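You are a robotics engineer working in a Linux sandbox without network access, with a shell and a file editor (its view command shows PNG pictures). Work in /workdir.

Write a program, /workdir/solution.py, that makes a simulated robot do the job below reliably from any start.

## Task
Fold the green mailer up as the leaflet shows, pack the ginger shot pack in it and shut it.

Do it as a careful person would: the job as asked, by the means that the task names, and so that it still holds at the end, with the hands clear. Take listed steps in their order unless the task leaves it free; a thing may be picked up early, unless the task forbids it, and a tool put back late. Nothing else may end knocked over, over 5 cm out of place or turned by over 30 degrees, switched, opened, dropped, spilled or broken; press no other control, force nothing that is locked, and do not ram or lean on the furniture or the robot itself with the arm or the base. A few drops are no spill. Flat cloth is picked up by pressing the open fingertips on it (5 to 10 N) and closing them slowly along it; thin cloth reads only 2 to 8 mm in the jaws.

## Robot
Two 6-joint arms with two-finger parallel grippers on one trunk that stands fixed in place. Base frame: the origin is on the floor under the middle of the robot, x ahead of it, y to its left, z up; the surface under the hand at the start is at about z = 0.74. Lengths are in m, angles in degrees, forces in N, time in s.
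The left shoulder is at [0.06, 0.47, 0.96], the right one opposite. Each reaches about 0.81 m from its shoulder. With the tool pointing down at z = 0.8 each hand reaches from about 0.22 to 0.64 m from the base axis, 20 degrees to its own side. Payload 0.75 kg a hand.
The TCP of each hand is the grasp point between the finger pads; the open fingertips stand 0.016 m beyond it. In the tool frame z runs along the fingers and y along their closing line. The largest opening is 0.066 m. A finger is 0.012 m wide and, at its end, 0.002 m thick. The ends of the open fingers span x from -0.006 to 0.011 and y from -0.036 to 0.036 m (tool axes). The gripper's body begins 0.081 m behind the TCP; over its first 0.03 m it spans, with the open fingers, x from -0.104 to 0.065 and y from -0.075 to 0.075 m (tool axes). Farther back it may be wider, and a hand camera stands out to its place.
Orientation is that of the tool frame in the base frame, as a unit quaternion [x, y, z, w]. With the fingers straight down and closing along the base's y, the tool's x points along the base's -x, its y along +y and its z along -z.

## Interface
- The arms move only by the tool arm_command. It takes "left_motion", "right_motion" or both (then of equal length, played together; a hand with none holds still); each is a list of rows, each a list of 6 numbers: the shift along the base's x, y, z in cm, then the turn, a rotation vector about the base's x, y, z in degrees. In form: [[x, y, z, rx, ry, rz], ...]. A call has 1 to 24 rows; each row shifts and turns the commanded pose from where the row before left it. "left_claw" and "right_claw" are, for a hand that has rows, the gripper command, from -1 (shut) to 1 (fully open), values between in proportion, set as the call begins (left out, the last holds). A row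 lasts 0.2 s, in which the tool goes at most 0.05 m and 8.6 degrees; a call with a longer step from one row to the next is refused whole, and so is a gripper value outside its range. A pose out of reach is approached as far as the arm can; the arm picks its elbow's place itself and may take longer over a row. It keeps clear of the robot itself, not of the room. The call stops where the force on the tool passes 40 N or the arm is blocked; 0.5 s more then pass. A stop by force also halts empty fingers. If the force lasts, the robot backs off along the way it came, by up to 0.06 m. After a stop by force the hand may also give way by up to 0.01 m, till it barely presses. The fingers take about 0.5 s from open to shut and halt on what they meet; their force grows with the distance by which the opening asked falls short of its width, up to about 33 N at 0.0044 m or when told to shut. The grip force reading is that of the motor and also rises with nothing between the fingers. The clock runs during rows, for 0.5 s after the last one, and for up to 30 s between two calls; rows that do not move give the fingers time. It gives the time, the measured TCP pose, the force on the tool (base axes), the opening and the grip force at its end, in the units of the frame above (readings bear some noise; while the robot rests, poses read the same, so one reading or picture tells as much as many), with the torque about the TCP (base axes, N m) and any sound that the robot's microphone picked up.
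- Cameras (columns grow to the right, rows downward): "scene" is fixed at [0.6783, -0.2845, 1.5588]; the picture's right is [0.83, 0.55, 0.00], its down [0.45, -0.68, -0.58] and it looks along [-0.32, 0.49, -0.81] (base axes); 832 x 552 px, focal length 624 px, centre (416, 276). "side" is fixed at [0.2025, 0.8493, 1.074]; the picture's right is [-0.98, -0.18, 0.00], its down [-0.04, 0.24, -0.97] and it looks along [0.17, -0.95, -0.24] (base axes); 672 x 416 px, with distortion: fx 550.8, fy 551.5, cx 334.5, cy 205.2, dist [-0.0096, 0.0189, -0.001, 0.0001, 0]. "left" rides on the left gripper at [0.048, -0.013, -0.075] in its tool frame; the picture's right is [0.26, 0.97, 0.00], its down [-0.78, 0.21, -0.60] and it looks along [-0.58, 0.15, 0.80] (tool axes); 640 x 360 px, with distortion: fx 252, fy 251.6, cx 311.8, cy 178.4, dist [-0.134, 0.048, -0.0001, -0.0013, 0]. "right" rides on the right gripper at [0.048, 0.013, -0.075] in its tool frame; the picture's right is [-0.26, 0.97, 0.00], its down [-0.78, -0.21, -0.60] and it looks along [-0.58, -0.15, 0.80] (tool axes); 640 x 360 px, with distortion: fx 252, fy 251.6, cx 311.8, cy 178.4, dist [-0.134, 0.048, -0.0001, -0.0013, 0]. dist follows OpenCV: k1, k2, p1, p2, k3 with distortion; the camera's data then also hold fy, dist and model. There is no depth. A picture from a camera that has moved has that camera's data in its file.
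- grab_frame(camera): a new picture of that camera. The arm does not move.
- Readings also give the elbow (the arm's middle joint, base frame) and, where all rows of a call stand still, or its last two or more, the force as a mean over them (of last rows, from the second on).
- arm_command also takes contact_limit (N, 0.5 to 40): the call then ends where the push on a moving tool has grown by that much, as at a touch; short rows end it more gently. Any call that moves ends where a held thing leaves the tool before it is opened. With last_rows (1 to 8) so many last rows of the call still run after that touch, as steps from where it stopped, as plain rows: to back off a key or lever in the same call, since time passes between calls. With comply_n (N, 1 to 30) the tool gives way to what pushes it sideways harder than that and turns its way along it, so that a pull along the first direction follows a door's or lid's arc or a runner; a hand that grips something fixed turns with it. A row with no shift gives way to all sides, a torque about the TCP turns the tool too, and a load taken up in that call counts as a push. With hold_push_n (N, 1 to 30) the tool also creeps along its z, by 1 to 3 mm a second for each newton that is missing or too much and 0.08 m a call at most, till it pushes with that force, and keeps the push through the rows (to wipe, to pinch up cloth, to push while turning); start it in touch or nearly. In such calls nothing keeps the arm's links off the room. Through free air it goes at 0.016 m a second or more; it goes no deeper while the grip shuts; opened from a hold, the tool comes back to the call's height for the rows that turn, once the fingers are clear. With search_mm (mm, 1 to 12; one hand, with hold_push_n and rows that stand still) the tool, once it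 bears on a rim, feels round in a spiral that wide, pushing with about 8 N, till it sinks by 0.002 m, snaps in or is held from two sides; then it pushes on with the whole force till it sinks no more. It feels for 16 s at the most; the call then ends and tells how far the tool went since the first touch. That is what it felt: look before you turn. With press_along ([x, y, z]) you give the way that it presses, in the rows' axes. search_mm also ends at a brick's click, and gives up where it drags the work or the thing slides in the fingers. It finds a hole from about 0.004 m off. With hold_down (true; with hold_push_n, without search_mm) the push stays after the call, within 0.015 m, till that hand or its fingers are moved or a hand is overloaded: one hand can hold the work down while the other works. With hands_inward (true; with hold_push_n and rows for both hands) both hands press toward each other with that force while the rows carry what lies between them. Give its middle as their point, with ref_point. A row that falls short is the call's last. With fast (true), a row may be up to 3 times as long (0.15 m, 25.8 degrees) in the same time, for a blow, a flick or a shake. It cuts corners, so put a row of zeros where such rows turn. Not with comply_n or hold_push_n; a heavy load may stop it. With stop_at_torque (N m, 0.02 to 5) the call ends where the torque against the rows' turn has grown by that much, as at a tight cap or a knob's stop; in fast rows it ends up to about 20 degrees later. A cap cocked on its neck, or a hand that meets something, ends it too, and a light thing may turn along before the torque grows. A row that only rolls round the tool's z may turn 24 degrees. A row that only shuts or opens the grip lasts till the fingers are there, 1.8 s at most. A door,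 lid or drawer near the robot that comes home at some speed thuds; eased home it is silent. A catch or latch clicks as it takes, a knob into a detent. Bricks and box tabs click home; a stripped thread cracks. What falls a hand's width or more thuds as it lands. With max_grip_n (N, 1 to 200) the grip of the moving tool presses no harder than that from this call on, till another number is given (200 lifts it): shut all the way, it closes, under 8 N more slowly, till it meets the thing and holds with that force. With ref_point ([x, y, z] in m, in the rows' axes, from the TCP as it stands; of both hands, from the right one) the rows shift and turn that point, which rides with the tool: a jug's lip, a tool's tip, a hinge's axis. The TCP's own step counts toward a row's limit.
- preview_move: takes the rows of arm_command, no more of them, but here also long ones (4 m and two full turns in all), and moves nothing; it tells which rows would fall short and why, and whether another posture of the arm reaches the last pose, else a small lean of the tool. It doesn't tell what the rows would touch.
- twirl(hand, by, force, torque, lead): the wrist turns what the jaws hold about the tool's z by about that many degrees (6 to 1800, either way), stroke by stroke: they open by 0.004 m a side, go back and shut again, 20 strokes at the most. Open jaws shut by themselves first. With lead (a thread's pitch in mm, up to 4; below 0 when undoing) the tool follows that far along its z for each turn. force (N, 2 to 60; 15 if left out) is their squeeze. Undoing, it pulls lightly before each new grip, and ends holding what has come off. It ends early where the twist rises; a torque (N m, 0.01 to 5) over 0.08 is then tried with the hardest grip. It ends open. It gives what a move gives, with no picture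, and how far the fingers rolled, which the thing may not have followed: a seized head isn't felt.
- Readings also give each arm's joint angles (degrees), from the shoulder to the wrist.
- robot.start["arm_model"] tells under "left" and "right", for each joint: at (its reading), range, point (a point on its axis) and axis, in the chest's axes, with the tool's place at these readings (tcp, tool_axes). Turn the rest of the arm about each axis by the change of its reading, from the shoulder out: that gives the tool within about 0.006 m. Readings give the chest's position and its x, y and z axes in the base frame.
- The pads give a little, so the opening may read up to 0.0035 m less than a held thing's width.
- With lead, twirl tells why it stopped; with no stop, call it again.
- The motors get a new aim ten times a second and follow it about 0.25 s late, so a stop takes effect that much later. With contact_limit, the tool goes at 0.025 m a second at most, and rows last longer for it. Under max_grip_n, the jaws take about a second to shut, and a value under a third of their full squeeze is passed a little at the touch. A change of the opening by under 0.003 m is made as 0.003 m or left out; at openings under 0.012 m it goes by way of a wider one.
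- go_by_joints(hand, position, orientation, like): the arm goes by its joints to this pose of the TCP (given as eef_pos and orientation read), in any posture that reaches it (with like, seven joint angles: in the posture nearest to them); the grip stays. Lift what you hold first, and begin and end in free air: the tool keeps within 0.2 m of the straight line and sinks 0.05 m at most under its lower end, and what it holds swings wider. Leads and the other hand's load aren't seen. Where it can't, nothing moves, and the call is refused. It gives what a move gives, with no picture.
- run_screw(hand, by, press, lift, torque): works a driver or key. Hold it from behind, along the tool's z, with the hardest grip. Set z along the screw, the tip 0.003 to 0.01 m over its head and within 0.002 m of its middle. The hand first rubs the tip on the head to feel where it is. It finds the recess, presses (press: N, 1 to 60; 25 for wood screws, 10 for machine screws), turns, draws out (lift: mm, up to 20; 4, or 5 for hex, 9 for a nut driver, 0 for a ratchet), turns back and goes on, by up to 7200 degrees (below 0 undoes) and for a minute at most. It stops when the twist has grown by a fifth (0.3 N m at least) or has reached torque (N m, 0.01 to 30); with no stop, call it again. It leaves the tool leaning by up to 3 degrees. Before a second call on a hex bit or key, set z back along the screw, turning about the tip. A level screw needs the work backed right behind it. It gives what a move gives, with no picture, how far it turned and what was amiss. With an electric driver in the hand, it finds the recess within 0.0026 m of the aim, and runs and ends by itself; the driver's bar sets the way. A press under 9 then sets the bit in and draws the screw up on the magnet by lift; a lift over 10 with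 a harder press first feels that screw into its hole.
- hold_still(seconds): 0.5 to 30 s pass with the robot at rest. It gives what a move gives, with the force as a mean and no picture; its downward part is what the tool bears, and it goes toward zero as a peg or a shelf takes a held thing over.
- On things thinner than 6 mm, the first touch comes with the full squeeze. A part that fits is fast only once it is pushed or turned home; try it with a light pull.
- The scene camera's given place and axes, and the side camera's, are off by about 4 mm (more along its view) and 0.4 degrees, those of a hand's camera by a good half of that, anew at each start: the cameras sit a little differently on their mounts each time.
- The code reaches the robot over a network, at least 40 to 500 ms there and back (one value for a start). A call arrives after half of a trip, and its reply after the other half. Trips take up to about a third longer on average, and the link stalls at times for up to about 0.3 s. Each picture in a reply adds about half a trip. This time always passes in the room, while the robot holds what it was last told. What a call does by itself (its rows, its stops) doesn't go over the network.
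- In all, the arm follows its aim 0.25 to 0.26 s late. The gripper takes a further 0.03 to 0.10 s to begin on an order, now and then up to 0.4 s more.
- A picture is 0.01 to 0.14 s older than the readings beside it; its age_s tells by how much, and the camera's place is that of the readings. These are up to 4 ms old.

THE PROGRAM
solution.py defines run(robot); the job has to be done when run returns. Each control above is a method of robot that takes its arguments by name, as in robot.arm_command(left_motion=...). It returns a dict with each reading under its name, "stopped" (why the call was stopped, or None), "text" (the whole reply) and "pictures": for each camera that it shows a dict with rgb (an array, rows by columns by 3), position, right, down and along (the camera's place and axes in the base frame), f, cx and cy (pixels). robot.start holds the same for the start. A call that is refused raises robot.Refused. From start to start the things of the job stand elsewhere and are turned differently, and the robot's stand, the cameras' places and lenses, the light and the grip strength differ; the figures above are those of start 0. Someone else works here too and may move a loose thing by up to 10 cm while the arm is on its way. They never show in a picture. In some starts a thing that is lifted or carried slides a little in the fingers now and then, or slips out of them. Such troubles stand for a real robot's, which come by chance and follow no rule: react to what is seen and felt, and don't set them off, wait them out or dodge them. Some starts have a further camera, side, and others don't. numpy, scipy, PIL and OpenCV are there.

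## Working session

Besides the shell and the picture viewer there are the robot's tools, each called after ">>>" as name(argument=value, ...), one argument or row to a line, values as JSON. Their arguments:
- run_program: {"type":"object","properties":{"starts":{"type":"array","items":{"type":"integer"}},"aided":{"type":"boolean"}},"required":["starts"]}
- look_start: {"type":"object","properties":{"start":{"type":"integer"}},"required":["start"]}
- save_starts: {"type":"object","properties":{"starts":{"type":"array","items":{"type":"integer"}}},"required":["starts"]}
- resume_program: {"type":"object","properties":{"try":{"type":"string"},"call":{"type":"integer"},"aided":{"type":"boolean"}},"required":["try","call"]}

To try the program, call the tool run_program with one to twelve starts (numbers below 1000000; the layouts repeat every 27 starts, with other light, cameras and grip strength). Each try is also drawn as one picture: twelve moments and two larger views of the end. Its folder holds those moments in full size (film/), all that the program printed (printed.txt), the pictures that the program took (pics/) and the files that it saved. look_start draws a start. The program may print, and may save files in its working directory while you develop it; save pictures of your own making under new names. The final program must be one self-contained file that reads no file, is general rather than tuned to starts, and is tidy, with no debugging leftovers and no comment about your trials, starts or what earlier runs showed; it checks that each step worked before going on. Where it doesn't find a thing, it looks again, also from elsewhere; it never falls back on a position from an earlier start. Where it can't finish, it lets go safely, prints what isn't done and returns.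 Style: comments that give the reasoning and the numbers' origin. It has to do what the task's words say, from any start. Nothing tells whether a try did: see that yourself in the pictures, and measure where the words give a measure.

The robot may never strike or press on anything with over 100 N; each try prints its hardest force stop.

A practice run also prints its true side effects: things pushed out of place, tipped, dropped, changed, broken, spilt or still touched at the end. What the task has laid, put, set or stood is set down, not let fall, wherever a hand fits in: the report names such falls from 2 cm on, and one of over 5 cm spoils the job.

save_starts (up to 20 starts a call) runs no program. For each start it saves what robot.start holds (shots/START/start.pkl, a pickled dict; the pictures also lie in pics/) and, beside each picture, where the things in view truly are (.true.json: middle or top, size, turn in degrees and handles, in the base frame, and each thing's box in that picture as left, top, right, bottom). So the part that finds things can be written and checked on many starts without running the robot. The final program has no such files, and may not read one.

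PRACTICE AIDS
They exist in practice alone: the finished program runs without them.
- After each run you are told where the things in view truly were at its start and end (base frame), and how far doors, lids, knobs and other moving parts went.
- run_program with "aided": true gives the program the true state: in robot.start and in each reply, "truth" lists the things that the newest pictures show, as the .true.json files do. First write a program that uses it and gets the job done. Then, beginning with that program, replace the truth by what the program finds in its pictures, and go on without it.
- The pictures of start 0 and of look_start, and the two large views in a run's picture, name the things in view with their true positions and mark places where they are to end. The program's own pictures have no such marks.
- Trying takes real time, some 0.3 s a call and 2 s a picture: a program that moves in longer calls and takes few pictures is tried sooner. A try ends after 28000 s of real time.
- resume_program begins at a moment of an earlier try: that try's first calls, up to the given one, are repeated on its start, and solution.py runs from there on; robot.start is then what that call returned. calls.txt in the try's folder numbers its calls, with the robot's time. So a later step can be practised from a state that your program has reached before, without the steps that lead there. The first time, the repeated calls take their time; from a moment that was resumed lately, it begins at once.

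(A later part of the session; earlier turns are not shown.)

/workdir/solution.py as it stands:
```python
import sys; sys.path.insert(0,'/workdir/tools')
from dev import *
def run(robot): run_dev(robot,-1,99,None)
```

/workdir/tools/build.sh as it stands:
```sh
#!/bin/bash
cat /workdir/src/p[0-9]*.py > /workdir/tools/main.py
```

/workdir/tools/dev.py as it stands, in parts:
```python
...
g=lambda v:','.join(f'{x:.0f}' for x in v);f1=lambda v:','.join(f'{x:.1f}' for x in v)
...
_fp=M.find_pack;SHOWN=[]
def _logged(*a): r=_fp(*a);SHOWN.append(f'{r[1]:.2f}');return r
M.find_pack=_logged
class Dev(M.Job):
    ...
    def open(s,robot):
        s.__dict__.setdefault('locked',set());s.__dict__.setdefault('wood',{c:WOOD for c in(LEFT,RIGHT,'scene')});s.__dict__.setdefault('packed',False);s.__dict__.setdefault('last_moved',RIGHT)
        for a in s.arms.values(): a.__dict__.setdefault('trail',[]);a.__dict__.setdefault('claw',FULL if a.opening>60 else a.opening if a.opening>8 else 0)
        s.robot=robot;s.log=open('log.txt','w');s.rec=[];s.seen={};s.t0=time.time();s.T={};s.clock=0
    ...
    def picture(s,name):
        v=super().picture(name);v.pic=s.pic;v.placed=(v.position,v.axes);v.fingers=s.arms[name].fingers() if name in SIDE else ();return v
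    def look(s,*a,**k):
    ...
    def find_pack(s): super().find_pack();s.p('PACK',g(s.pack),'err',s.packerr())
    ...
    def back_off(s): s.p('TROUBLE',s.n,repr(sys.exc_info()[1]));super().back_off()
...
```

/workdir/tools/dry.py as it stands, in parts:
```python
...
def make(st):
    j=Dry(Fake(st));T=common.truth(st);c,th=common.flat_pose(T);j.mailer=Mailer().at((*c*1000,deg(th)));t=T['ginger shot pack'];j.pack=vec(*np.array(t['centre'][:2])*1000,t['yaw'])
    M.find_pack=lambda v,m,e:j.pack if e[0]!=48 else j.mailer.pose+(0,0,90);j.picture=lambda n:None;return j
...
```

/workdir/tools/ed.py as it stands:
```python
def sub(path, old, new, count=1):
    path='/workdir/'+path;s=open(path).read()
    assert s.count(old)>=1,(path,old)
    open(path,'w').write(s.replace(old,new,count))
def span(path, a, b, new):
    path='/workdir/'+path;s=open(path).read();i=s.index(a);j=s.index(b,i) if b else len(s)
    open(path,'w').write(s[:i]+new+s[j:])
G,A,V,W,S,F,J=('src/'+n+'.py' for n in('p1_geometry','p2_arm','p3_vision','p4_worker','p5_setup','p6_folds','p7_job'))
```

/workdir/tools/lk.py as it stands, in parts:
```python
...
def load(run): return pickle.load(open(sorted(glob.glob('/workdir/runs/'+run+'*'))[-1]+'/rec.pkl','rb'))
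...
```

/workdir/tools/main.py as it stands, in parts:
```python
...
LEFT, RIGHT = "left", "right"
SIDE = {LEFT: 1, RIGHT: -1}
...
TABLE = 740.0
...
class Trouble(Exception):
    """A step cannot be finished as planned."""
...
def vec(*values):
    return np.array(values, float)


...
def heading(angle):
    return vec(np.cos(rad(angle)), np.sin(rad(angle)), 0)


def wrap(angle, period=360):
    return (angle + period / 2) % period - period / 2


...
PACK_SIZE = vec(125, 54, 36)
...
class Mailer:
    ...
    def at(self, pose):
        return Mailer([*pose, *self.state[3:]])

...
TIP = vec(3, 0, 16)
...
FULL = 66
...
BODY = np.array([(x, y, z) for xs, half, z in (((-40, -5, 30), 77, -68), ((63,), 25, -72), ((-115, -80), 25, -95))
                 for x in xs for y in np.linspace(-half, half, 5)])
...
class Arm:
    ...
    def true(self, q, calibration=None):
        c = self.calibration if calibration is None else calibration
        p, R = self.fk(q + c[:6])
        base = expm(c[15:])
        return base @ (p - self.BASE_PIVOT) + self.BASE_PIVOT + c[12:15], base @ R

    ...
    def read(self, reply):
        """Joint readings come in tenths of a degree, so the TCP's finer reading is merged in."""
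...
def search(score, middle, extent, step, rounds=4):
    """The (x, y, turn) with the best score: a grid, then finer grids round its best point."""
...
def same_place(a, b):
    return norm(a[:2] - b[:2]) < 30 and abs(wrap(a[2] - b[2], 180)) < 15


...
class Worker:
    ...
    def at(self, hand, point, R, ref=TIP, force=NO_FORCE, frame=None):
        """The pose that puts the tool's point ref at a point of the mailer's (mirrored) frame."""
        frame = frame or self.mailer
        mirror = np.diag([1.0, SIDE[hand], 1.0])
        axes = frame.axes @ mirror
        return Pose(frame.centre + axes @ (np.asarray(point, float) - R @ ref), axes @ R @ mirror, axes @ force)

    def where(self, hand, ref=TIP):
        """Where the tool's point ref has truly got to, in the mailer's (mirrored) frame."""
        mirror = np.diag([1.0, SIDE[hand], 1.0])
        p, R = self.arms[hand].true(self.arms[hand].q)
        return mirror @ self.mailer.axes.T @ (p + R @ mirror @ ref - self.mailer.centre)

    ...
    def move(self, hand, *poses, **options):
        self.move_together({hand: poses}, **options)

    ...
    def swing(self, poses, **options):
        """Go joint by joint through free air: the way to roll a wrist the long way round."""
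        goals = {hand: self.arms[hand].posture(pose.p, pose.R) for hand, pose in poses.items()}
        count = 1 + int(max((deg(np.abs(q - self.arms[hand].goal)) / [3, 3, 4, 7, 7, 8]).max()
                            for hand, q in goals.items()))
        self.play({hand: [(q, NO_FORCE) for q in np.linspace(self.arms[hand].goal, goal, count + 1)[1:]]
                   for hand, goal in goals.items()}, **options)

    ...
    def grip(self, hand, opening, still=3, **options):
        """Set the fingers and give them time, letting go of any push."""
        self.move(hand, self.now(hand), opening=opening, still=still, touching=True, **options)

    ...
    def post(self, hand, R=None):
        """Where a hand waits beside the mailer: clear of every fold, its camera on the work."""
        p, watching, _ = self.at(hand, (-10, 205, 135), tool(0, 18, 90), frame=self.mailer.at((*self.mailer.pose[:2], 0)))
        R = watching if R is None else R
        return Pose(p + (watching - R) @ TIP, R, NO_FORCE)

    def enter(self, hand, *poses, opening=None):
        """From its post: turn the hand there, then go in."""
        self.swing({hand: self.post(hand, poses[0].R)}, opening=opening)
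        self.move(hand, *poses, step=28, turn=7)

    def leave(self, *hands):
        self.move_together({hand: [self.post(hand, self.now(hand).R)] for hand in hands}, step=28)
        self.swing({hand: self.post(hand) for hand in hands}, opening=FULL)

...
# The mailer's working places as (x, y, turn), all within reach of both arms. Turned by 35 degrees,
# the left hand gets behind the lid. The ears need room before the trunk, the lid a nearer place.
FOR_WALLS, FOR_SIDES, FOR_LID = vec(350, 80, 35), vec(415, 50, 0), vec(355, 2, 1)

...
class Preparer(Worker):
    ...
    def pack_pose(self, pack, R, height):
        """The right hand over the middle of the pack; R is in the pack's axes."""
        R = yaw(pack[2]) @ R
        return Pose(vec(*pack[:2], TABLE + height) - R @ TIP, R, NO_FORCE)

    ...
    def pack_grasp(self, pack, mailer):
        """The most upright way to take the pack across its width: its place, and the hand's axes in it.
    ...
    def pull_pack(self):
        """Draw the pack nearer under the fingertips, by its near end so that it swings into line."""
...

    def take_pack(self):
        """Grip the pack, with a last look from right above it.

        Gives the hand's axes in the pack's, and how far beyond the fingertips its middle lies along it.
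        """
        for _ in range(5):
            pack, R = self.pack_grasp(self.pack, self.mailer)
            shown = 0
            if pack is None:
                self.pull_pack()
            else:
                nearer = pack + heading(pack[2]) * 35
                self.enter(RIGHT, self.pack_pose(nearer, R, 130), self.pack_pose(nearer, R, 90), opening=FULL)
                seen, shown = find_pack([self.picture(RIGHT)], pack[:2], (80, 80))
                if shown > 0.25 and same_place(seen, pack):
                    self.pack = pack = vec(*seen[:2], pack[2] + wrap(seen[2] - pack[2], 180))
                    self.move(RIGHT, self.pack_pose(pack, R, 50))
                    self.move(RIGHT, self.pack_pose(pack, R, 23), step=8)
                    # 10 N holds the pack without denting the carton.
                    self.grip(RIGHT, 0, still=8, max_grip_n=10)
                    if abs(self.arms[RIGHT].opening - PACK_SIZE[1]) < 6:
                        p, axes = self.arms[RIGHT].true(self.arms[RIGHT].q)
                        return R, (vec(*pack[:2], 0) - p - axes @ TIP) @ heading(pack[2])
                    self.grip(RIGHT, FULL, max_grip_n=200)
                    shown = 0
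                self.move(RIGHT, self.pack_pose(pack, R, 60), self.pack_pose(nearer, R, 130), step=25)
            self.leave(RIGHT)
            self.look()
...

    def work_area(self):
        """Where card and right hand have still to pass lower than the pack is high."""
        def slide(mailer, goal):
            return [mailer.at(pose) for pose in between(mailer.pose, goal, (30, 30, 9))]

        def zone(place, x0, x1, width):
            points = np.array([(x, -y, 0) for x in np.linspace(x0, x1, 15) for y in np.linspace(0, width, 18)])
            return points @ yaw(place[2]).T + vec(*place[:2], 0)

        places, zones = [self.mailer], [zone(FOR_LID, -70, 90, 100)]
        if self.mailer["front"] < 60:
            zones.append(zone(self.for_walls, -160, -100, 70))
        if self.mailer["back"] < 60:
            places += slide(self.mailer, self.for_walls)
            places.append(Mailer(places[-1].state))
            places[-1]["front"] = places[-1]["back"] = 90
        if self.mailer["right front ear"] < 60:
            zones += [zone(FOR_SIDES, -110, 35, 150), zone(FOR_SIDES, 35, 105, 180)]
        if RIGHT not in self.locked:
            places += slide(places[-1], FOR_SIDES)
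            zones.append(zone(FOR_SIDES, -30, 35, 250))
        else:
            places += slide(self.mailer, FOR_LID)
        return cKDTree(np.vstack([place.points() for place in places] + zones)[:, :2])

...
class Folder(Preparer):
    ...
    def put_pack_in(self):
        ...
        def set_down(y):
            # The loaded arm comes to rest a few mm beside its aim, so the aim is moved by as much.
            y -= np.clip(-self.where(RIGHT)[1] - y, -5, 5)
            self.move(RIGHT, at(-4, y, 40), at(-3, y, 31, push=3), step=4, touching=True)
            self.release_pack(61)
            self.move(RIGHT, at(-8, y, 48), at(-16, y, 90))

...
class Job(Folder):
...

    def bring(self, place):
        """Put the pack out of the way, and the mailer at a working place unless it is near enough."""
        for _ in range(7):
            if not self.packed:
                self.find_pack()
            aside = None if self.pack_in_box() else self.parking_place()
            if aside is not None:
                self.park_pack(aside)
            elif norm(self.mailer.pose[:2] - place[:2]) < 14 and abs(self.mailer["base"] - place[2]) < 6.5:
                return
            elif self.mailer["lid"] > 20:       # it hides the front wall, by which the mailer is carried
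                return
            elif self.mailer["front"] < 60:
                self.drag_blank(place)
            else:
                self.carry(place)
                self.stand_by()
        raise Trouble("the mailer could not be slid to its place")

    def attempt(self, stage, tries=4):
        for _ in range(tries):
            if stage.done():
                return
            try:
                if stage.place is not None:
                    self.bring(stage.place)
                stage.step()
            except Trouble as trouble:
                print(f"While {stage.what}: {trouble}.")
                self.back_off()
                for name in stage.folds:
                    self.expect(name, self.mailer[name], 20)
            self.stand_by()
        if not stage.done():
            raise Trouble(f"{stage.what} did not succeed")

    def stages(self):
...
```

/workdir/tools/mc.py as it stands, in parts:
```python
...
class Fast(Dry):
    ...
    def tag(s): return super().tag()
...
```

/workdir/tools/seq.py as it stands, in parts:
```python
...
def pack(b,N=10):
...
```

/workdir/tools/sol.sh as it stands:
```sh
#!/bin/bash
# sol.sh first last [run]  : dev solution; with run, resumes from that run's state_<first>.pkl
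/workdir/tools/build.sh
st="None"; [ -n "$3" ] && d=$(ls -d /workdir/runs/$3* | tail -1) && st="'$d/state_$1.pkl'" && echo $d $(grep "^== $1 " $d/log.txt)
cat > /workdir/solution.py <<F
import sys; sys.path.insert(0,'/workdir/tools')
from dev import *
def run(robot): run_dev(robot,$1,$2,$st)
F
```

```bash
cd /workdir; cat > tools/low.py <<'E'
"""how far to the right the gripper gets while low, at the nominal places"""
import sys;sys.path.insert(0,'/workdir/tools')
from dry import *
import glob
worst={}
class Fast(Dry):
    def p(s,*a): pass
    def play(s,paths,opening=None,**k):
        t=s.tag();s.clicks+=2*('latch' in t)
        for h in paths:
            a=s.arms[h]
            if opening is not None: a.opening=opening or (54 if 'pack' in t else 6 if 'wing' in t else 3)
            for q,_ in paths[h]:
                if h==RIGHT:
                    p,R=a.true(q);o=a.opening
                    F=np.array([(x,y*sd,z) for z,xs,th in((16,(-2,8),2.5),(-38,(-25,23),27),(-56,(-45,16),33)) for x in xs for y in(o/2+th,) for sd in(1,-1)]).reshape(3,4,3)
                    F=np.vstack([F[i]+(F[i+1]-F[i])*u for i in(0,1) for u in np.linspace(0,1,12)])
                    B=np.vstack([BODY-(0,0,d) for d in range(0,31,3)])
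                    P=np.vstack([F,B])@R.T+p;v=worst.setdefault(t,[0,0,0])
                    for i,z in enumerate((14,38,46)):
                        k=P[:,2]<TABLE+z
                        if k.any(): v[i]=min(v[i],P[k,1].min())
            a.goal,a.force=paths[h][-1];a.q=a.goal
j=make(26);j.__class__=Fast;j.arms=pickle.load(open(glob.glob('/workdir/runs/083*/state_1.pkl')[0],'rb')).arms;j.for_walls=vec(350,80,35);j.mailer=j.mailer.at(j.for_walls);j.pack=vec(516,-216,-90)
for what,place,step,done,_ in j.stages()[1:]:
    if place is not None: j.mailer=j.mailer.at(place)
    j.swing({h:j.post(h) for h in SIDE});step();j.leave(LEFT,RIGHT)
for t,v in worst.items():
    if min(v)<-135: print(t,g(v))
E
python3 tools/low.py; grep -n "" tools/main.py | sed -n '1558,1562p' | cut -c1-150; time python3 tools/mc.py 1 12 | tail -20
```

```text
1558:        self.enter(hand, at(205, 60, 32), at(203, 25, 32), opening=FULL)
1559:        self.move(hand, at(198, 9, 32), step=8)
1560:        self.move(hand, at(192, 3, 33), step=4)
1561:        self.move(hand, at(175, 3, 38), at(158, 3, 46, (-1, 0)), at(150, 3, 46, (-1, 0)), at(128, 5, 46, (-3, 2)), step=8)
1562:        self.move(hand, *map(on, range(18, 91, 8)), step=8)Traceback (most recent call last):
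  File "/workdir/tools/low.py", line 27, in <module>
    j.swing({h:j.post(h) for h in SIDE});step();j.leave(LEFT,RIGHT)
                                         ~~~~^^
  File "/workdir/tools/main.py", line 1701, in put_pack_in
    grasp, beyond = self.take_pack()
                    ~~~~~~~~~~~~~~^^
  File "/workdir/tools/dev.py", line 100, in take_pack
    def take_pack(s): R,b=super().take_pack();s.p('TOOK',g(s.pack),'err',s.packerr(),f'w {s.arms[RIGHT].opening:.1f} lean {deg(np.arccos(-R[2,2])):.0f} beyond {b:.1f}');return R,b
                          ~~~~~~~~~~~~~~~~~^^
  File "/workdir/tools/main.py", line 1088, in take_pack
    seen, shown = find_pack([self.picture(RIGHT)], pack[:2], (80, 80))
    ^^^^^^^^^^^
ValueError: too many values to unpack (expected 2)
Traceback (most recent call last):
  File "/workdir/tools/mc.py", line 28, in <module>
    try: step();j.leave(LEFT,RIGHT)
         ~~~~^^
  File "/workdir/tools/main.py", line 1701, in put_pack_in
    grasp, beyond = self.take_pack()
                    ~~~~~~~~~~~~~~^^
  File "/workdir/tools/dev.py", line 100, in take_pack
    def take_pack(s): R,b=super().take_pack();s.p('TOOK',g(s.pack),'err',s.packerr(),f'w {s.arms[RIGHT].opening:.1f} lean {deg(np.arccos(-R[2,2])):.0f} beyond {b:.1f}');return R,b
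                          ~~~~~~~~~~~~~~~~~^^
  File "/workdir/tools/main.py", line 1088, in take_pack
    seen, shown = find_pack([self.picture(RIGHT)], pack[:2], (80, 80))
    ^^^^^^^^^^^
ValueError: too many values to unpack (expected 2)

real	0m2.119s
user	0m2.114s
sys	0m0.090s
```

```bash
cd /workdir; grep -n "find_pack" tools/dry.py; sed -i 's/\(M.find_pack=lambda [^:]*:\)\(.*\)$/\1(\2,0.7)/' tools/dry.py; grep -n "find_pack" tools/dry.py
```

```text
18:    def find_pack(s): pass
37:    M.find_pack=lambda v,m,e:j.pack if e[0]!=48 else j.mailer.pose+(0,0,90);j.picture=lambda n:None;return j
18:    def find_pack(s): pass
37:    M.find_pack=lambda v,m,e:(j.pack if e[0]!=48 else j.mailer.pose+(0,0,90);j.picture=lambda n:None;return j,0.7)
```

```bash
cd /workdir; sed -i '37s/.*/    M.find_pack=lambda v,m,e:(j.pack if e[0]!=48 else j.mailer.pose+(0,0,90),0.7);j.picture=lambda n:None;return j/' tools/dry.py; python3 tools/low.py; time python3 tools/mc.py 1 12 | tail -20
```

```text
enter:895 0,-173,-187
catch:1271 0,0,-162
catch:1272 0,-175,-178
catch:1273 -160,-175,-182
catch:1274 -158,-174,-180
catch:1275 -156,-171,-177
hold_down:1343 -84,-119,-177
lift_off:1346 -84,-114,-176
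curl_side:1534 -149,-166,-171
curl_side:1539 0,-159,-172
curl_side:1540 0,-149,-158
raise_side:1559 -159,-195,-206
raise_side:1560 -162,-199,-209
raise_side:1561 -154,-205,-218
raise_side:1562 -86,-145,-171
roll_side:1583 0,0,-152
take_pack:1092 0,-225,-226
take_pack:1094 0,-225,-226
put_pack_in:1704 0,-222,-225
shut_lid:1823 0,-170,-182
shut_lid:1824 0,-169,-182
shut_lid:1834 0,-170,-182
locking the left side wall ['<lambda>:1937', 'fold_side:1663', 'roll_side:1584'] 350,17,-6 the left arm would run into a 
Counter({('locking the left side wall', 'roll_side:1584'): 1})
enter:894 495,29,173
leave:898 566,22,173
roll_side:1583 472,8,173
roll_side:1584 495,8,173
roll_side:1585 501,8,173
roll_side:1596 567,7,173
real	0m19.226s
user	0m19.092s
sys	0m0.128s
```

```bash
cd /workdir; for y in 66 76; do sed -i "s/vec(415, [0-9]*, 0)/vec(415, $y, 0)/" src/p5_setup.py; tools/build.sh; echo y=$y; python3 tools/mc.py 1 30 | tail -20; done; grep -h "^L.*stand_by" runs/083*/log.txt | awk '$4 ~ /^4[0-9][0-9],/{print $4}' | tr '\n' ' '
```

```text
y=66
locking the left side wall ['<lambda>:1937', 'fold_side:1663', 'roll_side:1584'] 350,17,-6 the left arm would run into a 
locking the left side wall ['<lambda>:1937', 'fold_side:1663', 'roll_side:1584'] 356,18,-6 the left arm would run into a 
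Counter({('locking the left side wall', 'roll_side:1584'): 2})
enter:894 504,29,173
leave:898 573,22,173
roll_side:1583 483,8,173
roll_side:1584 506,8,173
roll_side:1585 513,8,173
roll_side:1596 580,7,173
shut_lid:1825 594,50,72
shut_lid:1826 592,55,54
y=76
locking the left side wall ['<lambda>:1937', 'fold_side:1663', 'roll_side:1584'] 350,17,-6 the left arm would run into a 
locking the left side wall ['<lambda>:1937', 'fold_side:1663', 'roll_side:1584'] 356,18,-6 the left arm would run into a 
Counter({('locking the left side wall', 'roll_side:1584'): 2})
enter:894 504,29,173
leave:898 573,23,173
roll_side:1583 489,8,173
roll_side:1584 513,8,173
roll_side:1585 520,8,173
roll_side:1596 588,7,173
shut_lid:1825 594,50,72
shut_lid:1826 592,55,54
419,52,-0 418,52,-0 417,53,-0 417,54,-0 420,53,-0 420,52,-0 418,55,0 417,56,-0 418,51,-0 416,49,-0 415,50,-0 414,53,-1 414,49,0 412,47,0 411,50,0 411,48,-0 417,53,0 416,52,0 416,54,0 414,56,-0 414,49,0 413,47,0 412,48,1 410,51,-0 416,50,-0 413,47,-0 412,49,-0 409,47,-0 419,53,-0 417,52,-1 416,53,-0 414,57,-1 413,49,0 411,48,1 408,50,1 408,51,0 414,49,0 412,47,0 411,49,0 409,48,0 417,50,-0 415,48,-0 413,50,-0 412,50,-1 417,52,-0 416,50,-1 415,51,-0 414,54,-1 
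```

```bash
cd /workdir; for s in 235 240; do echo $s; sed -n '/^== 8/,/^== 9/p' runs/083_start$s/log.txt | grep -v "^\. \|SHOWN" | cut -c1-150 | head -22; done; echo 245;  sed -n '/^== 8/,/^== 9/p' runs/083_start245/log.txt | grep "pack(" | cut -c1-150; grep -c click runs/083*/log.txt | tr '\n' ' '
```

```text
235
== 8 call 538 clock 959 real 1326
PACK 568,-197,-58 err 1.9,1.7,0.2
  539 enter:894 r(-14,205,136) e(-0,0,1) w66/0 | 0,1,0
  544 take_pack:1094 r(211,205,22) e(0,1,-1) w58/10 | 0,1,0 pack(207,-206,24,30,t12) inhand(2,-2,-2)
TOOK 569,-199,-238 err 2.7,0.1,1.2 w 58.1 lean 9 beyond 0.9
  545 put_pack_in:1704 r(211,205,44) e(0,0,-1) w58/9 | 0,1,0 pack(207,-206,46,30,t10) inhand(2,-2,-2)
  STOP 546 put_pack_in:1705 stopped in row 7 (right hand): the held thing left the tool; the commanded pose is now the measured one
  546 put_pack_in:1705 r(187,213,72) e(0,-0,0) w38/0 | 0,1,0 pack(213,-203,18,31,t0)
TROUBLE 546 Trouble('the pack has slipped out of the fingers')
L 555 stand_by:1886 355,2,1 err 0.1,0.7,0.2 doubt 0.010 Rtop=90/93 Rinner=89/86
PACK 572,-194,-58 err -0.3,1.9,-0.2
  561 take_pack:1094 r(214,203,21) e(0,2,-2) w54/10 | 0,1,0 pack(211,-204,18,30,t0) inhand(2,-2,3)
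TOOK 573,-195,-238 err 1.9,1.5,0.9 w 54.1 lean 9 beyond 1.6
  562 put_pack_in:1704 r(213,203,41) e(-1,2,-4) w54/9 | 0,1,0 pack(210,-205,38,30,t0) inhand(1,-2,3)
  564 put_pack_in:1705 r(-10,-3,90) e(-0,-1,-2) w53/10 | -0,1,0 pack(-10,0,81,-0,t11) inhand(3,1,8)
  565 put_pack_in:1707 r(-6,-2,41) e(-1,-1,-3) w53/9 | 0,1,0 pack(-5,0,33,-0,t11) inhand(3,1,8)
  566 set_down:1693 r(-3,-3,34) e(0,-2,3) w53/10 | 0,1,0 pack(-2,1,26,-0,t11) inhand(3,1,8)
  567 release_pack:1183 r(-2,-3,32) e(1,-2,1) w61/0 | -1,1,0 lid=-2 pack(0,1,21,-0,t0) inhand(3,1,10)
L 572 put_pack_in:1713 354,0,2 err -0.4,1.5,0.1 doubt 0.019 Rtop=90/93 Rinner=89/86
L 578 stand_by:1886 353,3,1 err -0.2,-1.0,0.4 doubt 0.014 Rtop=90/93 Rinner=89/86
== 9 call 578 clock 1034 real 1395
240
== 8 call 506 clock 908 real 1201
PACK 552,-167,44 err 0.0,1.6,-0.8
TOOK 551,-167,-135 err -0.1,0.5,-0.1 w 53.1 lean 8 beyond -0.6
  513 put_pack_in:1704 r(193,173,43) e(-0,-0,-2) w53/9 | 0,-2,0 pack(192,-174,40,-46,t0) inhand(0,-1,3)
  STOP 514 put_pack_in:1705 stopped in row 15 (right hand): the held thing left the tool; the commanded pose is now the measured one
  514 put_pack_in:1705 r(8,216,74) e(0,-0,0) w36/0 | 0,-2,0 pack(-7,-219,25,-27,t16) inhand(12,24,43)
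TROUBLE 514 Trouble('the pack has slipped out of the fingers')
L 523 stand_by:1886 356,4,1 err 0.1,-2.3,0.4 doubt 0.007 Ltop=90/86 Linner=89/93
PACK 352,-213,65 err -1.4,4.3,1.2
  529 take_pack:1094 r(-11,219,22) e(-2,0,-1) w58/9 | 0,-2,0 pack(-11,-217,24,-28,t14) inhand(-1,-2,-2)
TOOK 350,-214,-116 err -0.1,0.9,1.0 w 57.7 lean 8 beyond -1.0
  530 put_pack_in:1704 r(-10,219,43) e(-1,1,-2) w54/8 | 0,-2,0 pack(-10,-218,38,-27,t4) inhand(1,-3,5)
  531 put_pack_in:1705 r(-12,3,91) e(-2,2,-1) w54/8 | -0,-2,0 pack(-9,-1,86,-1,t18) inhand(1,-2,5)
  532 put_pack_in:1707 r(-6,2,42) e(-1,1,-2) w54/8 | -0,-2,0 pack(-3,-0,38,-1,t18) inhand(1,-2,5)
  533 set_down:1693 r(-3,0,32) e(-0,0,1) w54/8 | 0,-2,0 pack(-0,2,28,-1,t17) inhand(1,-2,4)
  534 release_pack:1183 r(-2,-1,32) e(1,-1,1) w61/0 | -4,-3,1 pack(5,1,21,-1,t0) inhand(4,-0,11)
L 539 put_pack_in:1713 352,2,2 err -1.3,-0.4,-0.1 doubt 0.007 Ltop=90/86 Linner=89/93
  540 put_pack_in:1729 r(-15,150,100) e(1,0,0) w66/0 | -1,-0,-0
L 545 stand_by:1886 351,4,1 err -0.3,-1.9,0.1 doubt 0.013 Ltop=90/86 Linner=89/93
== 9 call 545 clock 968 real 1258
245
  554 put_pack_in:1704 r(134,231,42) e(-1,-1,-3) w53/8 | -1,-1,0 pack(131,-232,40,-46,t0) inhand(2,1,2)
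  556 put_pack_in:1705 r(-11,2,87) e(-1,1,-5) w53/8 | -1,-1,0 pack(-10,-2,85,-1,t14) inhand(1,-0,2)
  557 put_pack_in:1707 r(-5,-1,40) e(0,-1,-4) w53/8 | -1,-1,0 pack(-3,-0,39,-1,t15) inhand(2,-0,2)
  558 set_down:1693 r(-3,3,29) e(0,1,-2) w53/8 | -2,-1,0 pack(-1,-3,27,-1,t15) inhand(1,0,2)
  559 release_pack:1183 r(-0,3,29) e(3,1,-2) w61/0 | -2,-1,0 lid=-1 pack(4,-3,21,-0,t0) inhand(1,1,8)
  567 put_pack_in:1727 r(-6,0,38) e(-2,2,-4) w56/8 | -1,1,-0 pack(-5,-1,28,-0,t1) inhand(-0,3,9)
  568 set_down:1693 r(-4,-4,31) e(-1,-1,-0) w56/9 | -2,1,-0 pack(-2,4,21,-0,t0) inhand(-0,3,9)
  576 put_pack_in:1725 r(2,-5,30) e(1,-1,-1) w56/8 | -1,1,-0 pack(3,4,21,-0,t0) inhand(-1,2,9)
  577 put_pack_in:1727 r(-5,1,38) e(-1,2,-4) w56/8 | -1,0,-0 pack(-4,-1,29,1,t0) inhand(-1,3,9)
  578 set_down:1693 r(-3,-1,30) e(-0,1,-1) w56/8 | -1,0,-0 pack(-2,1,21,1,t0) inhand(-0,3,9)
runs/083_start166/log.txt:2 runs/083_start172/log.txt:2 runs/083_start211/log.txt:2 runs/083_start219/log.txt:2 runs/083_start227/log.txt:2 runs/083_start235/log.txt:2 runs/083_start239/log.txt:2 runs/083_start240/log.txt:2 runs/083_start245/log.txt:2 runs/083_start252/log.txt:2 runs/083_start258/log.txt:2 runs/083_start268/log.txt:2 
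```

```bash
cd /workdir; python3 - <<'E'
import re,glob,numpy as np
R=[]
for d in sorted(glob.glob('runs/077*')+glob.glob('runs/083*')):
    L=open(d+'/log.txt').read().split('\n')
    for i,l in enumerate(L):
        if 'set_down' in l and 'pack(' in l and 'put_pack_in' in L[i-1] and 'pack(' in L[i-1]:
            f=lambda l:[float(re.search(p,l).group(1)) for p in(r' r\([-\d]+,([-\d]+)',r' e\([-\d]+,([-\d]+)',r'pack\([-\d]+,([-\d]+)')]
            a,b=f(L[i-1]),f(l);R.append(a+b);print(d[-3:],a,b,'regrip' if 'w56' in l or 'w55' in l else '',end=' ; ')
R=np.array(R);print();print(R.mean(0),R.std(0))
print(np.polyfit(R[:,1],R[:,3]-R[:,0],1))
E
```

```text
163 [2.0, 0.0, -2.0] [0.0, -1.0, -0.0]  ; 165 [3.0, 3.0, -3.0] [0.0, 3.0, -0.0]  ; 167 [2.0, 2.0, -2.0] [1.0, 3.0, -1.0]  ; 167 [-1.0, 1.0, 4.0] [-1.0, 1.0, 3.0] regrip ; 168 [0.0, -0.0, 1.0] [-0.0, -1.0, 1.0]  ; 170 [-2.0, -1.0, 0.0] [-1.0, -1.0, -1.0]  ; 171 [1.0, 2.0, -2.0] [-2.0, 1.0, 1.0]  ; 175 [3.0, 1.0, -1.0] [4.0, 2.0, -1.0]  ; 181 [2.0, 2.0, -2.0] [-2.0, 0.0, 2.0]  ; 184 [1.0, -0.0, -1.0] [-0.0, -1.0, 0.0]  ; 187 [-1.0, -2.0, 1.0] [2.0, -0.0, -2.0]  ; 166 [1.0, 0.0, -2.0] [0.0, -0.0, -1.0]  ; 172 [-1.0, 0.0, -1.0] [-2.0, -1.0, -0.0]  ; 211 [3.0, 2.0, -3.0] [3.0, 3.0, -3.0]  ; 211 [2.0, 1.0, -1.0] [-1.0, -0.0, 2.0] regrip ; 219 [-1.0, 0.0, -3.0] [-4.0, -2.0, 0.0]  ; 227 [-0.0, -0.0, -1.0] [-2.0, -2.0, 1.0]  ; 235 [-2.0, -1.0, 0.0] [-3.0, -2.0, 1.0]  ; 239 [2.0, 2.0, -3.0] [-1.0, 1.0, -0.0]  ; 240 [2.0, 1.0, -0.0] [0.0, 0.0, 2.0]  ; 245 [-1.0, -1.0, -0.0] [3.0, 1.0, -3.0]  ; 245 [0.0, 2.0, -1.0] [-4.0, -1.0, 4.0] regrip ; 245 [1.0, 2.0, -1.0] [-1.0, 1.0, 1.0] regrip ; 252 [0.0, 1.0, -1.0] [-1.0, 0.0, 0.0]  ; 258 [1.0, 1.0, -2.0] [-3.0, -2.0, 2.0]  ; 258 [1.0, 1.0, -3.0] [-1.0, 1.0, -1.0] regrip ; 268 [4.0, 2.0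, -2.0] [1.0, 2.0, -0.0]  ; 
[ 0.81481481  0.77777778 -1.14814815 -0.55555556  0.18518519  0.25925926] [1.58784823 1.19670329 1.53245636 1.96889391 1.51625848 1.62372668]
[-1.06609195 -0.54118774]
```

```bash
cd /workdir; cat > /tmp/e.py <<'E'
import sys;sys.path.insert(0,'/workdir/tools')
from ed import *
sub(S,"vec(415, 76, 0)","vec(415, 68, 0)")
sub(S,'''# the left hand gets behind the lid. The ears need room before the trunk, the lid a nearer place.
''','''# the left hand gets behind the lid. The ears need room before the trunk, and the right side wall
# needs 260 mm of free table beside the middle. The lid is shut at a nearer place.
''')
sub(F,'''so the aim is moved by as much.
            y -= np.clip(-self.where(RIGHT)[1] - y, -5, 5)''','''about half of which would last.
            y -= np.clip(-self.where(RIGHT)[1] - y, -5, 5) / 2''')
span(S,'        for _ in range(5):\n            pack, R = self.pack_grasp','    def work_area','''        for _ in range(5):
            pack, R = self.pack_grasp(self.pack, self.mailer)
            if pack is None:
                self.pull_pack()
                self.pack = None
            elif self.grip_pack(pack, R):
                p, axes = self.arms[RIGHT].true(self.arms[RIGHT].q)
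                return R, (vec(*self.pack[:2], 0) - p - axes @ TIP) @ heading(self.pack[2])
            self.leave(RIGHT)
            self.look()
            if self.pack is None:
                self.find_pack()
        raise Trouble("the pack could not be gripped")

''')
sub(S,'''    def take_pack(self):
        """Grip the pack, with a last look from right above it.

        Gives the hand's axes in the pack's, and how far beyond the fingertips its middle lies along it.
        """
''','''    def grip_pack(self, pack, R):
        """Look from above and grip. If the pack lies otherwise, the hand comes up again and that is noted."""
        nearer = pack + heading(pack[2]) * 35
        self.enter(RIGHT, self.pack_pose(nearer, R, 130), self.pack_pose(nearer, R, 90), opening=FULL)
        seen, shown = find_pack([self.picture(RIGHT)], pack[:2], (80, 80))
        self.pack = seen if shown > 0.4 else None
        if shown > 0.25 and same_place(seen, pack):
            self.pack = pack = vec(*seen[:2], pack[2] + wrap(seen[2] - pack[2], 180))
            self.move(RIGHT, self.pack_pose(pack, R, 50))
            # Someone may have moved it even now, and then a finger would land on it.
            if same_place(find_pack([self.picture(RIGHT)], pack[:2], (50, 50))[0], pack):
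                self.move(RIGHT, self.pack_pose(pack, R, 23), step=8)
                # 10 N holds the pack without denting the carton.
                self.grip(RIGHT, 0, still=8, max_grip_n=10)
                if abs(self.arms[RIGHT].opening - PACK_SIZE[1]) < 6:
                    return True
                self.grip(RIGHT, FULL, max_grip_n=200)
            self.pack = None
        self.move(RIGHT, self.pack_pose(pack, R, 60), self.pack_pose(nearer, R, 130), step=25)
        return False

    def take_pack(self):
        """Gives the hand's axes in the gripped pack's, and how far beyond the fingertips its middle lies along it."""
''')
sub(J,'def bring(self, place):','def bring(self, place, leeway):')
sub(J,'''< 14 and abs(self.mailer["base"] - place[2]) < 6.5:''','''< leeway and abs(self.mailer["base"] - place[2]) < 0.45 * leeway:''')
sub(J,'''        for _ in range(tries):
''','''        leeway = 14
        for _ in range(tries):
''')
sub(J,'self.bring(stage.place)','self.bring(stage.place, leeway)')
sub(J,'''                self.back_off()
                for name in stage.folds:''','''                self.back_off()
                leeway = 8 if isinstance(trouble, OutOfReach) else 14
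                for name in stage.folds:''')
sub('tools/dev.py',"SHOWN.append(f'{r[1]:.2f}')","SHOWN.append(f'{r[1]:.2f} {g(r[0])}')")
E
python3 /tmp/e.py; tools/build.sh; python3 - <<'E'
import cv2,numpy as np
T=[]
for n in('003','026','028','031','036','039'):
    im=cv2.imread(f'/workdir/runs/082_start216/pics/{n}_right.png').astype(np.float32);im=cv2.GaussianBlur(im,(0,0),.8)
    T.append(np.clip((im-205)*5,0,255).astype(np.uint8))
cv2.imwrite('/workdir/view/a.png',np.vstack([np.hstack(T[i:i+2]) for i in range(0,6,2)]))
E
```

```text
(no output)
```

View /workdir/view/a.png

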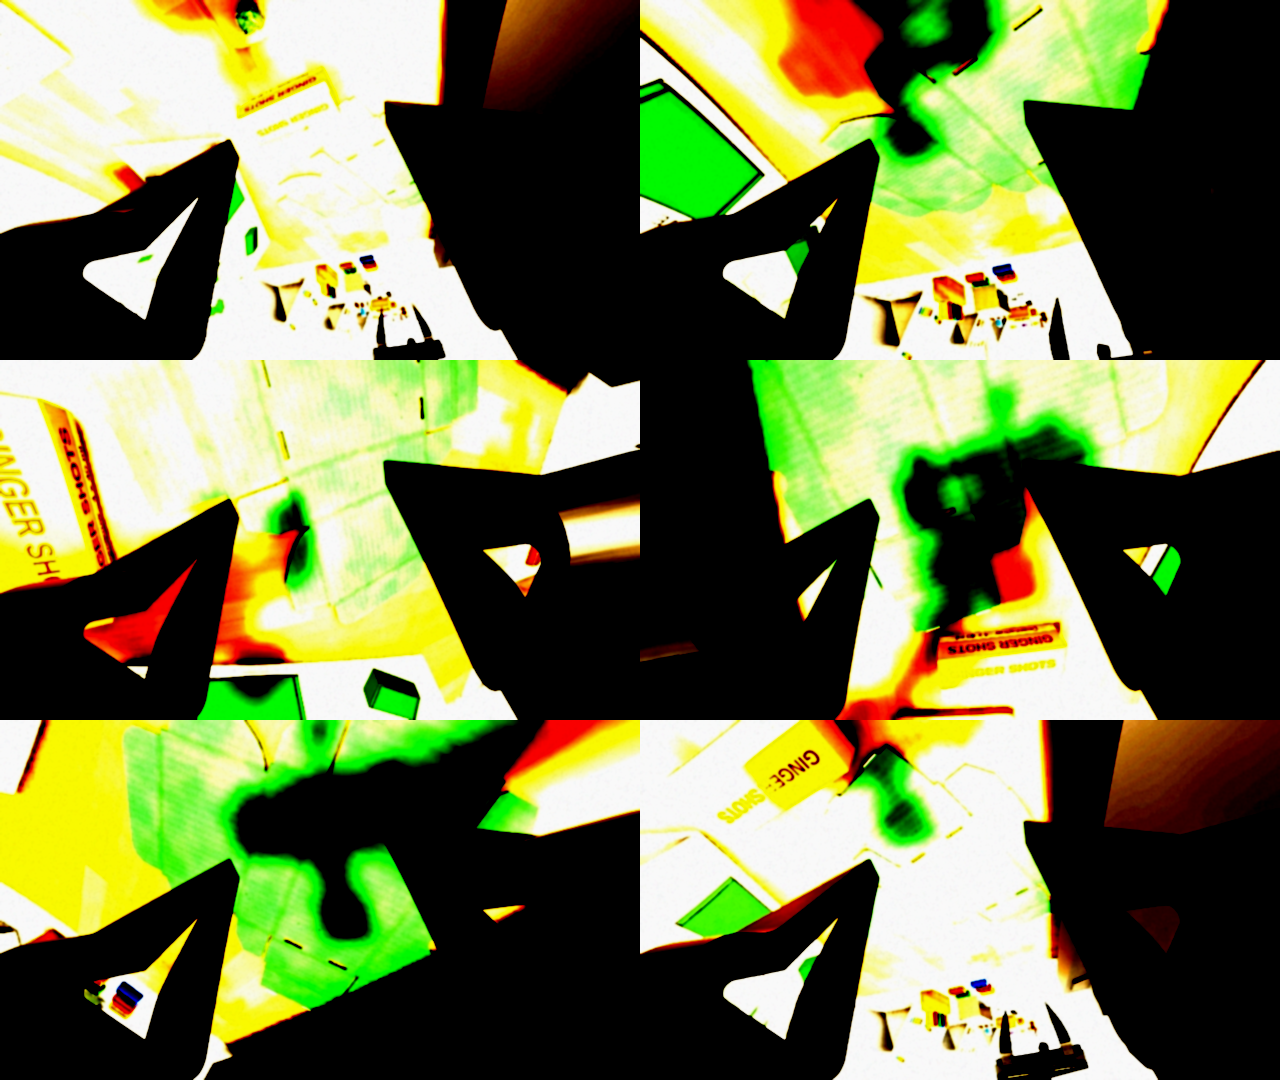

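```bash
cd /workdir; python3 tools/low.py; tools/sol.sh -1 99
```

```text
enter:895 0,-155,-169
catch:1275 0,0,-144
catch:1276 0,-157,-160
catch:1277 -142,-157,-164
catch:1278 -140,-156,-162
catch:1279 -138,-153,-159
hold_down:1347 -77,-101,-159
lift_off:1350 -73,-101,-158
curl_side:1538 -131,-148,-153
curl_side:1543 0,-141,-154
curl_side:1544 0,-131,-140
raise_side:1563 -141,-177,-188
raise_side:1564 -144,-181,-191
raise_side:1565 -136,-187,-200
raise_side:1566 -68,-127,-153
grip_pack:1087 0,-225,-226
grip_pack:1089 0,-225,-226
put_pack_in:1708 0,-222,-225
shut_lid:1827 0,-170,-182
shut_lid:1828 0,-169,-182
shut_lid:1838 0,-170,-182
```

>>> run_program(
  starts=[297,298,299,301,302,303,304,305,309,310,316,322],
  aided=true,
)

```text
start 297: the program ran to its end; ended at 1104 s after 619 calls; force stops 0; side effects: none; picture: runs/084_start297/film.png
truly, at the start (base frame, m): green mailer middle [0.283, 0.094, 0.741], turned -70.0 degrees; ginger shot pack middle [0.393, -0.127, 0.758], turned 5.0 degrees; green mailer inside top [0.287, 0.096, 0.743], turned -70.0 degrees; green mailer back wall middle [0.355, 0.121, 0.741], turned to -0.0 degrees (shut 90.0, open 0.0); green mailer left back ear middle [0.316, 0.221, 0.741], turned to 0.0 degrees (shut 90.0, open 0.0); green mailer left outer wall middle [0.244, 0.2, 0.741], turned to -0.0 degrees (shut 90.0, open 0.0); green mailer right front ear middle [0.25, -0.032, 0.741], turned to -0.0 degrees (shut 90.0, open 0.0); green mailer right wall top middle [0.332, -0.037, 0.741], turned to 0.0 degrees (shut 90.0, open 0.0); green mailer lid middle [0.425, 0.147, 0.741], turned to -0.0 degrees (shut 90.0, open 0.0); green mailer right inner wall middle [0.341, -0.062, 0.741], turned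 to 0.0 degrees (shut 90.0, open 0.0); green mailer right outer wall middle [0.322, -0.011, 0.741], turned to 0.0 degrees (shut 90.0, open 0.0); green mailer left wall top middle [0.234, 0.226, 0.741], turned to 0.0 degrees (shut 90.0, open 0.0); green mailer left lid wing middle [0.393, 0.236, 0.741], turned to 0.0 degrees (shut 90.0, open 0.0); green mailer front wall middle [0.211, 0.068, 0.741], turned to 0.0 degrees (shut 90.0, open 0.0); green mailer left inner wall middle [0.225, 0.251, 0.741], turned to 0.0 degrees (shut 90.0, open 0.0); green mailer left front ear middle [0.175, 0.169, 0.741], turned to -0.0 degrees (shut 90.0, open 0.0)
truly, at the end (base frame, m): green mailer middle [0.366, -0.002, 0.741], turned -95.0 degrees; ginger shot pack middle [0.367, -0.003, 0.761], turned 86.0 degrees; green mailer inside top [0.37, -0.002, 0.743], turned -95.0 degrees; kale wad middle [0.381, -0.25, 0.764], turned -85.0 degrees; pineapple cube middle [0.31, -0.275, 0.764], turned -111.0 degrees; green mailer right wall top middle [0.358, -0.087, 0.79], turned to 82.8 degrees (shut 90.0, open 0.0); green mailer left wall top middle [0.373, 0.083, 0.79], turned to 88.7 degrees (shut 90.0, open 0.0); kale wad middle [0.377, -0.307, 0.764], turned -98.0 degrees; green mailer right outer wall middle [0.358, -0.09, 0.766], turned to 89.4 degrees (shut 90.0, open 0.0); green mailer left outer wall middle [0.374, 0.086, 0.766], turned to 89.4 degrees (shut 90.0, open 0.0); green mailer left front ear middle [0.343, 0.085, 0.764], turned to 89.4 degrees (shut 90.0, open 0.0); green mailer right inner wall middle [0.358, -0.083, 0.767], turned to 96.2 degrees (shut 90.0, open 0.0); green mailer right back ear middle [0.387, -0.089, 0.763], turned to 89.5 degrees (shut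 90.0, open 0.0); green mailer right front ear middle [0.328, -0.084, 0.764], turned to 89.4 degrees (shut 90.0, open 0.0); green mailer right lid wing middle [0.359, -0.075, 0.77], turned to 103.1 degrees (shut 90.0, open 0.0); green mailer left inner wall middle [0.373, 0.079, 0.766], turned to 90.4 degrees (shut 90.0, open 0.0)
truly, parts that move: green mailer back wall turns from 90 (shut) to 0 (open) degrees: -0 at the start, -0 to 144.6 on the way, 91.4 at the end; green mailer left back ear turns from 90 (shut) to 0 (open) degrees: 0 at the start, -19.2 to 149.1 on the way, 89.5 at the end; green mailer left outer wall turns from 90 (shut) to 0 (open) degrees: -0 at the start, -0 to 90.6 on the way, 89.4 at the end; green mailer right front ear turns from 90 (shut) to 0 (open) degrees: -0 at the start, -13.5 to 149.2 on the way, 89.4 at the end; green mailer right wall top turns from 90 (shut) to 0 (open) degrees: 0 at the start, -0.2 to 98.9 on the way, 82.8 at the end; green mailer lid turns from 90 (shut) to 0 (open) degrees: -0 at the start, -2 to 91.2 on the way, 91.2 at the end; green mailer right inner wall turns from 90 (shut) to 0 (open) degrees: 0 at the start, 0 to 98.8 on the way, 96.2 at the end; green mailer right outer wall turns from 90 (shut) to 0 (open) degrees: 0 at the start, -0.1 to 90.6 on the way, 89.4 at the end

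start 298: the program ran to its end; ended at 1183 s after 654 calls; force stops 0; side effects: none; picture: runs/084_start298/film.png
truly, at the start (base frame, m): green mailer middle [0.311, 0.012, 0.741], turned -81.0 degrees; ginger shot pack middle [0.465, -0.211, 0.758], turned 86.0 degrees; green mailer inside top [0.315, 0.012, 0.743], turned -81.0 degrees; green mailer left back ear middle [0.368, 0.13, 0.741], turned to 0.0 degrees (shut 90.0, open 0.0); green mailer left outer wall middle [0.293, 0.123, 0.741], turned to -0.0 degrees (shut 90.0, open 0.0); green mailer left wall top middle [0.289, 0.15, 0.741], turned to 0.0 degrees (shut 90.0, open 0.0); green mailer left inner wall middle [0.285, 0.176, 0.741], turned to 0.0 degrees (shut 90.0, open 0.0); green mailer back wall middle [0.386, 0.024, 0.741], turned to -0.0 degrees (shut 90.0, open 0.0); green mailer left front ear middle [0.22, 0.106, 0.741], turned to -0.0 degrees (shut 90.0, open 0.0); green mailer left lid wing middle [0.447, 0.129, 0.741], turned to 0.0 degrees (shut 90.0, open 0.0); green mailer front wall middle [0.235, 0.0, 0.741], turned to 0.0 degrees (shut 90.0, open 0.0); green mailer lid middle [0.46, 0.036, 0.741], turned to -0.0 degrees (shut 90.0, open 0.0); green mailer right back ear middle [0.402, -0.083, 0.741], turned to 0.0 degrees (shut 90.0, open 0.0); green mailer right outer wall middle [0.328, -0.099, 0.741], turned to 0.0 degrees (shut 90.0, open 0.0); green mailer tuck flap middle [0.531, 0.047, 0.741], turned to 0.0 degrees (shut 90.0, open 0.0); green mailer right inner wall middle [0.337, -0.153, 0.741], turned to 0.0 degrees (shut 90.0, open 0.0)
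truly, at the end (base frame, m): green mailer middle [0.359, 0.015, 0.741], turned -94.0 degrees; ginger shot pack middle [0.36, 0.014, 0.761], turned 87.0 degrees; green mailer inside top [0.363, 0.015, 0.743], turned -94.0 degrees; green mailer right wall top middle [0.353, -0.07, 0.789], turned to 93.7 degrees (shut 90.0, open 0.0); green mailer left wall top middle [0.365, 0.1, 0.79], turned to 88.9 degrees (shut 90.0, open 0.0); green mailer right outer wall middle [0.353, -0.073, 0.766], turned to 89.4 degrees (shut 90.0, open 0.0); green mailer left outer wall middle [0.366, 0.103, 0.766], turned to 89.4 degrees (shut 90.0, open 0.0); green mailer left front ear middle [0.335, 0.102, 0.764], turned to 89.4 degrees (shut 90.0, open 0.0); green mailer right inner wall middle [0.354, -0.066, 0.765], turned to 85.4 degrees (shut 90.0, open 0.0); green mailer right back ear middle [0.383, -0.072, 0.763], turned to 89.5 degrees (shut 90.0, open 0.0); green mailer left inner wall middle [0.365, 0.096, 0.766], turned to 90.3 degrees (shut 90.0, open 0.0); green mailer right front ear middle [0.323, -0.068, 0.764], turned to 89.4 degrees (shut 90.0, open 0.0); green mailer right lid wing middle [0.354, -0.058, 0.77], turned to 103.2 degrees (shut 90.0, open 0.0); green mailer left lid wing middle [0.364, 0.088, 0.77], turned to 101.4 degrees (shut 90.0, open 0.0); green mailer left back ear middle [0.395, 0.098, 0.763], turned to 89.5 degrees (shut 90.0, open 0.0); kale wad middle [0.431, -0.35, 0.764], turned -85.0 degrees
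truly, parts that move: green mailer left back ear turns from 90 (shut) to 0 (open) degrees: 0 at the start, -17.2 to 148.7 on the way, 89.5 at the end; green mailer left outer wall turns from 90 (shut) to 0 (open) degrees: -0 at the start, -0 to 90.6 on the way, 89.4 at the end; green mailer left wall top turns from 90 (shut) to 0 (open) degrees: 0 at the start, 0 to 99.4 on the way, 88.9 at the end; green mailer left inner wall turns from 90 (shut) to 0 (open) degrees: 0 at the start, 0 to 107.9 on the way, 90.3 at the end; green mailer back wall turns from 90 (shut) to 0 (open) degrees: -0 at the start, -0 to 143.9 on the way, 91.5 at the end; green mailer left front ear turns from 90 (shut) to 0 (open) degrees: -0 at the start, -15.8 to 142.9 on the way, 89.4 at the end; green mailer left lid wing turns from 90 (shut) to 0 (open) degrees: 0 at the start, 0 to 172 on the way, 101.4 at the end; green mailer front wall turns from 90 (shut) to 0 (open) degrees: 0 at the start, 0 to 141.8 on the way, 89 at the end

start 299: the program ran to its end; ended at 1196 s after 653 calls; force stops 0; side effects: none; picture: runs/084_start299/film.png
truly, at the start (base frame, m): green mailer middle [0.34, 0.206, 0.741], turned -69.0 degrees; ginger shot pack middle [0.368, -0.099, 0.758], turned -158.0 degrees; green mailer inside top [0.344, 0.208, 0.743], turned -69.0 degrees; green mailer right front ear middle [0.307, 0.079, 0.741], turned to -0.0 degrees (shut 90.0, open 0.0); green mailer right inner wall middle [0.399, 0.05, 0.741], turned to 0.0 degrees (shut 90.0, open 0.0); green mailer right wall top middle [0.389, 0.075, 0.741], turned to 0.0 degrees (shut 90.0, open 0.0); green mailer right outer wall middle [0.38, 0.101, 0.741], turned to 0.0 degrees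 (shut 90.0, open 0.0); green mailer front wall middle [0.269, 0.179, 0.741], turned to 0.0 degrees (shut 90.0, open 0.0); green mailer left back ear middle [0.372, 0.333, 0.741], turned to 0.0 degrees (shut 90.0, open 0.0); green mailer left lid wing middle [0.45, 0.348, 0.741], turned to 0.0 degrees (shut 90.0, open 0.0); green mailer left inner wall middle [0.281, 0.362, 0.741], turned to 0.0 degrees (shut 90.0, open 0.0); green mailer left wall top middle [0.291, 0.337, 0.741], turned to 0.0 degrees (shut 90.0, open 0.0); green mailer right back ear middle [0.448, 0.132, 0.741], turned to 0.0 degrees (shut 90.0, open 0.0); kale wad middle [0.381, -0.2, 0.764], turned -85.0 degrees; green mailer left outer wall middle [0.3, 0.312, 0.741], turned to -0.0 degrees (shut 90.0, open 0.0); pineapple cube middle [0.31, -0.225, 0.764], turned -111.0 degrees
truly, at the end (base frame, m): green mailer middle [0.351, 0.007, 0.741], turned -93.0 degrees; ginger shot pack middle [0.352, 0.009, 0.761], turned -94.0 degrees; green mailer inside top [0.355, 0.007, 0.743], turned -93.0 degrees; kale wad middle [0.381, -0.2, 0.764], turned -85.0 degrees; pineapple cube middle [0.31, -0.225, 0.764], turned -111.0 degrees; kale wad middle [0.377, -0.257, 0.764], turned -98.0 degrees; pineapple cube middle [0.305, -0.285, 0.764], turned -97.0 degrees; green mailer right wall top middle [0.347, -0.078, 0.789], turned to 94.5 degrees (shut 90.0, open 0.0); green mailer left wall top middle [0.355, 0.092, 0.789], turned to 94.5 degrees (shut 90.0, open 0.0); small chopping board middle [0.345, -0.285, 0.746], turned -90.0 degrees; green mailer right outer wall middle [0.347, -0.081, 0.766], turned to 89.4 degrees (shut 90.0, open 0.0); green mailer left outer wall middle [0.355, 0.096,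 0.766], turned to 89.4 degrees (shut 90.0, open 0.0); kale wad middle [0.385, -0.315, 0.764], turned -110.0 degrees; green mailer left front ear middle [0.325, 0.094, 0.764], turned to 89.4 degrees (shut 90.0, open 0.0); green mailer right inner wall middle [0.347, -0.074, 0.765], turned to 84.7 degrees (shut 90.0, open 0.0); green mailer right back ear middle [0.376, -0.079, 0.764], turned to 89.5 degrees (shut 90.0, open 0.0)
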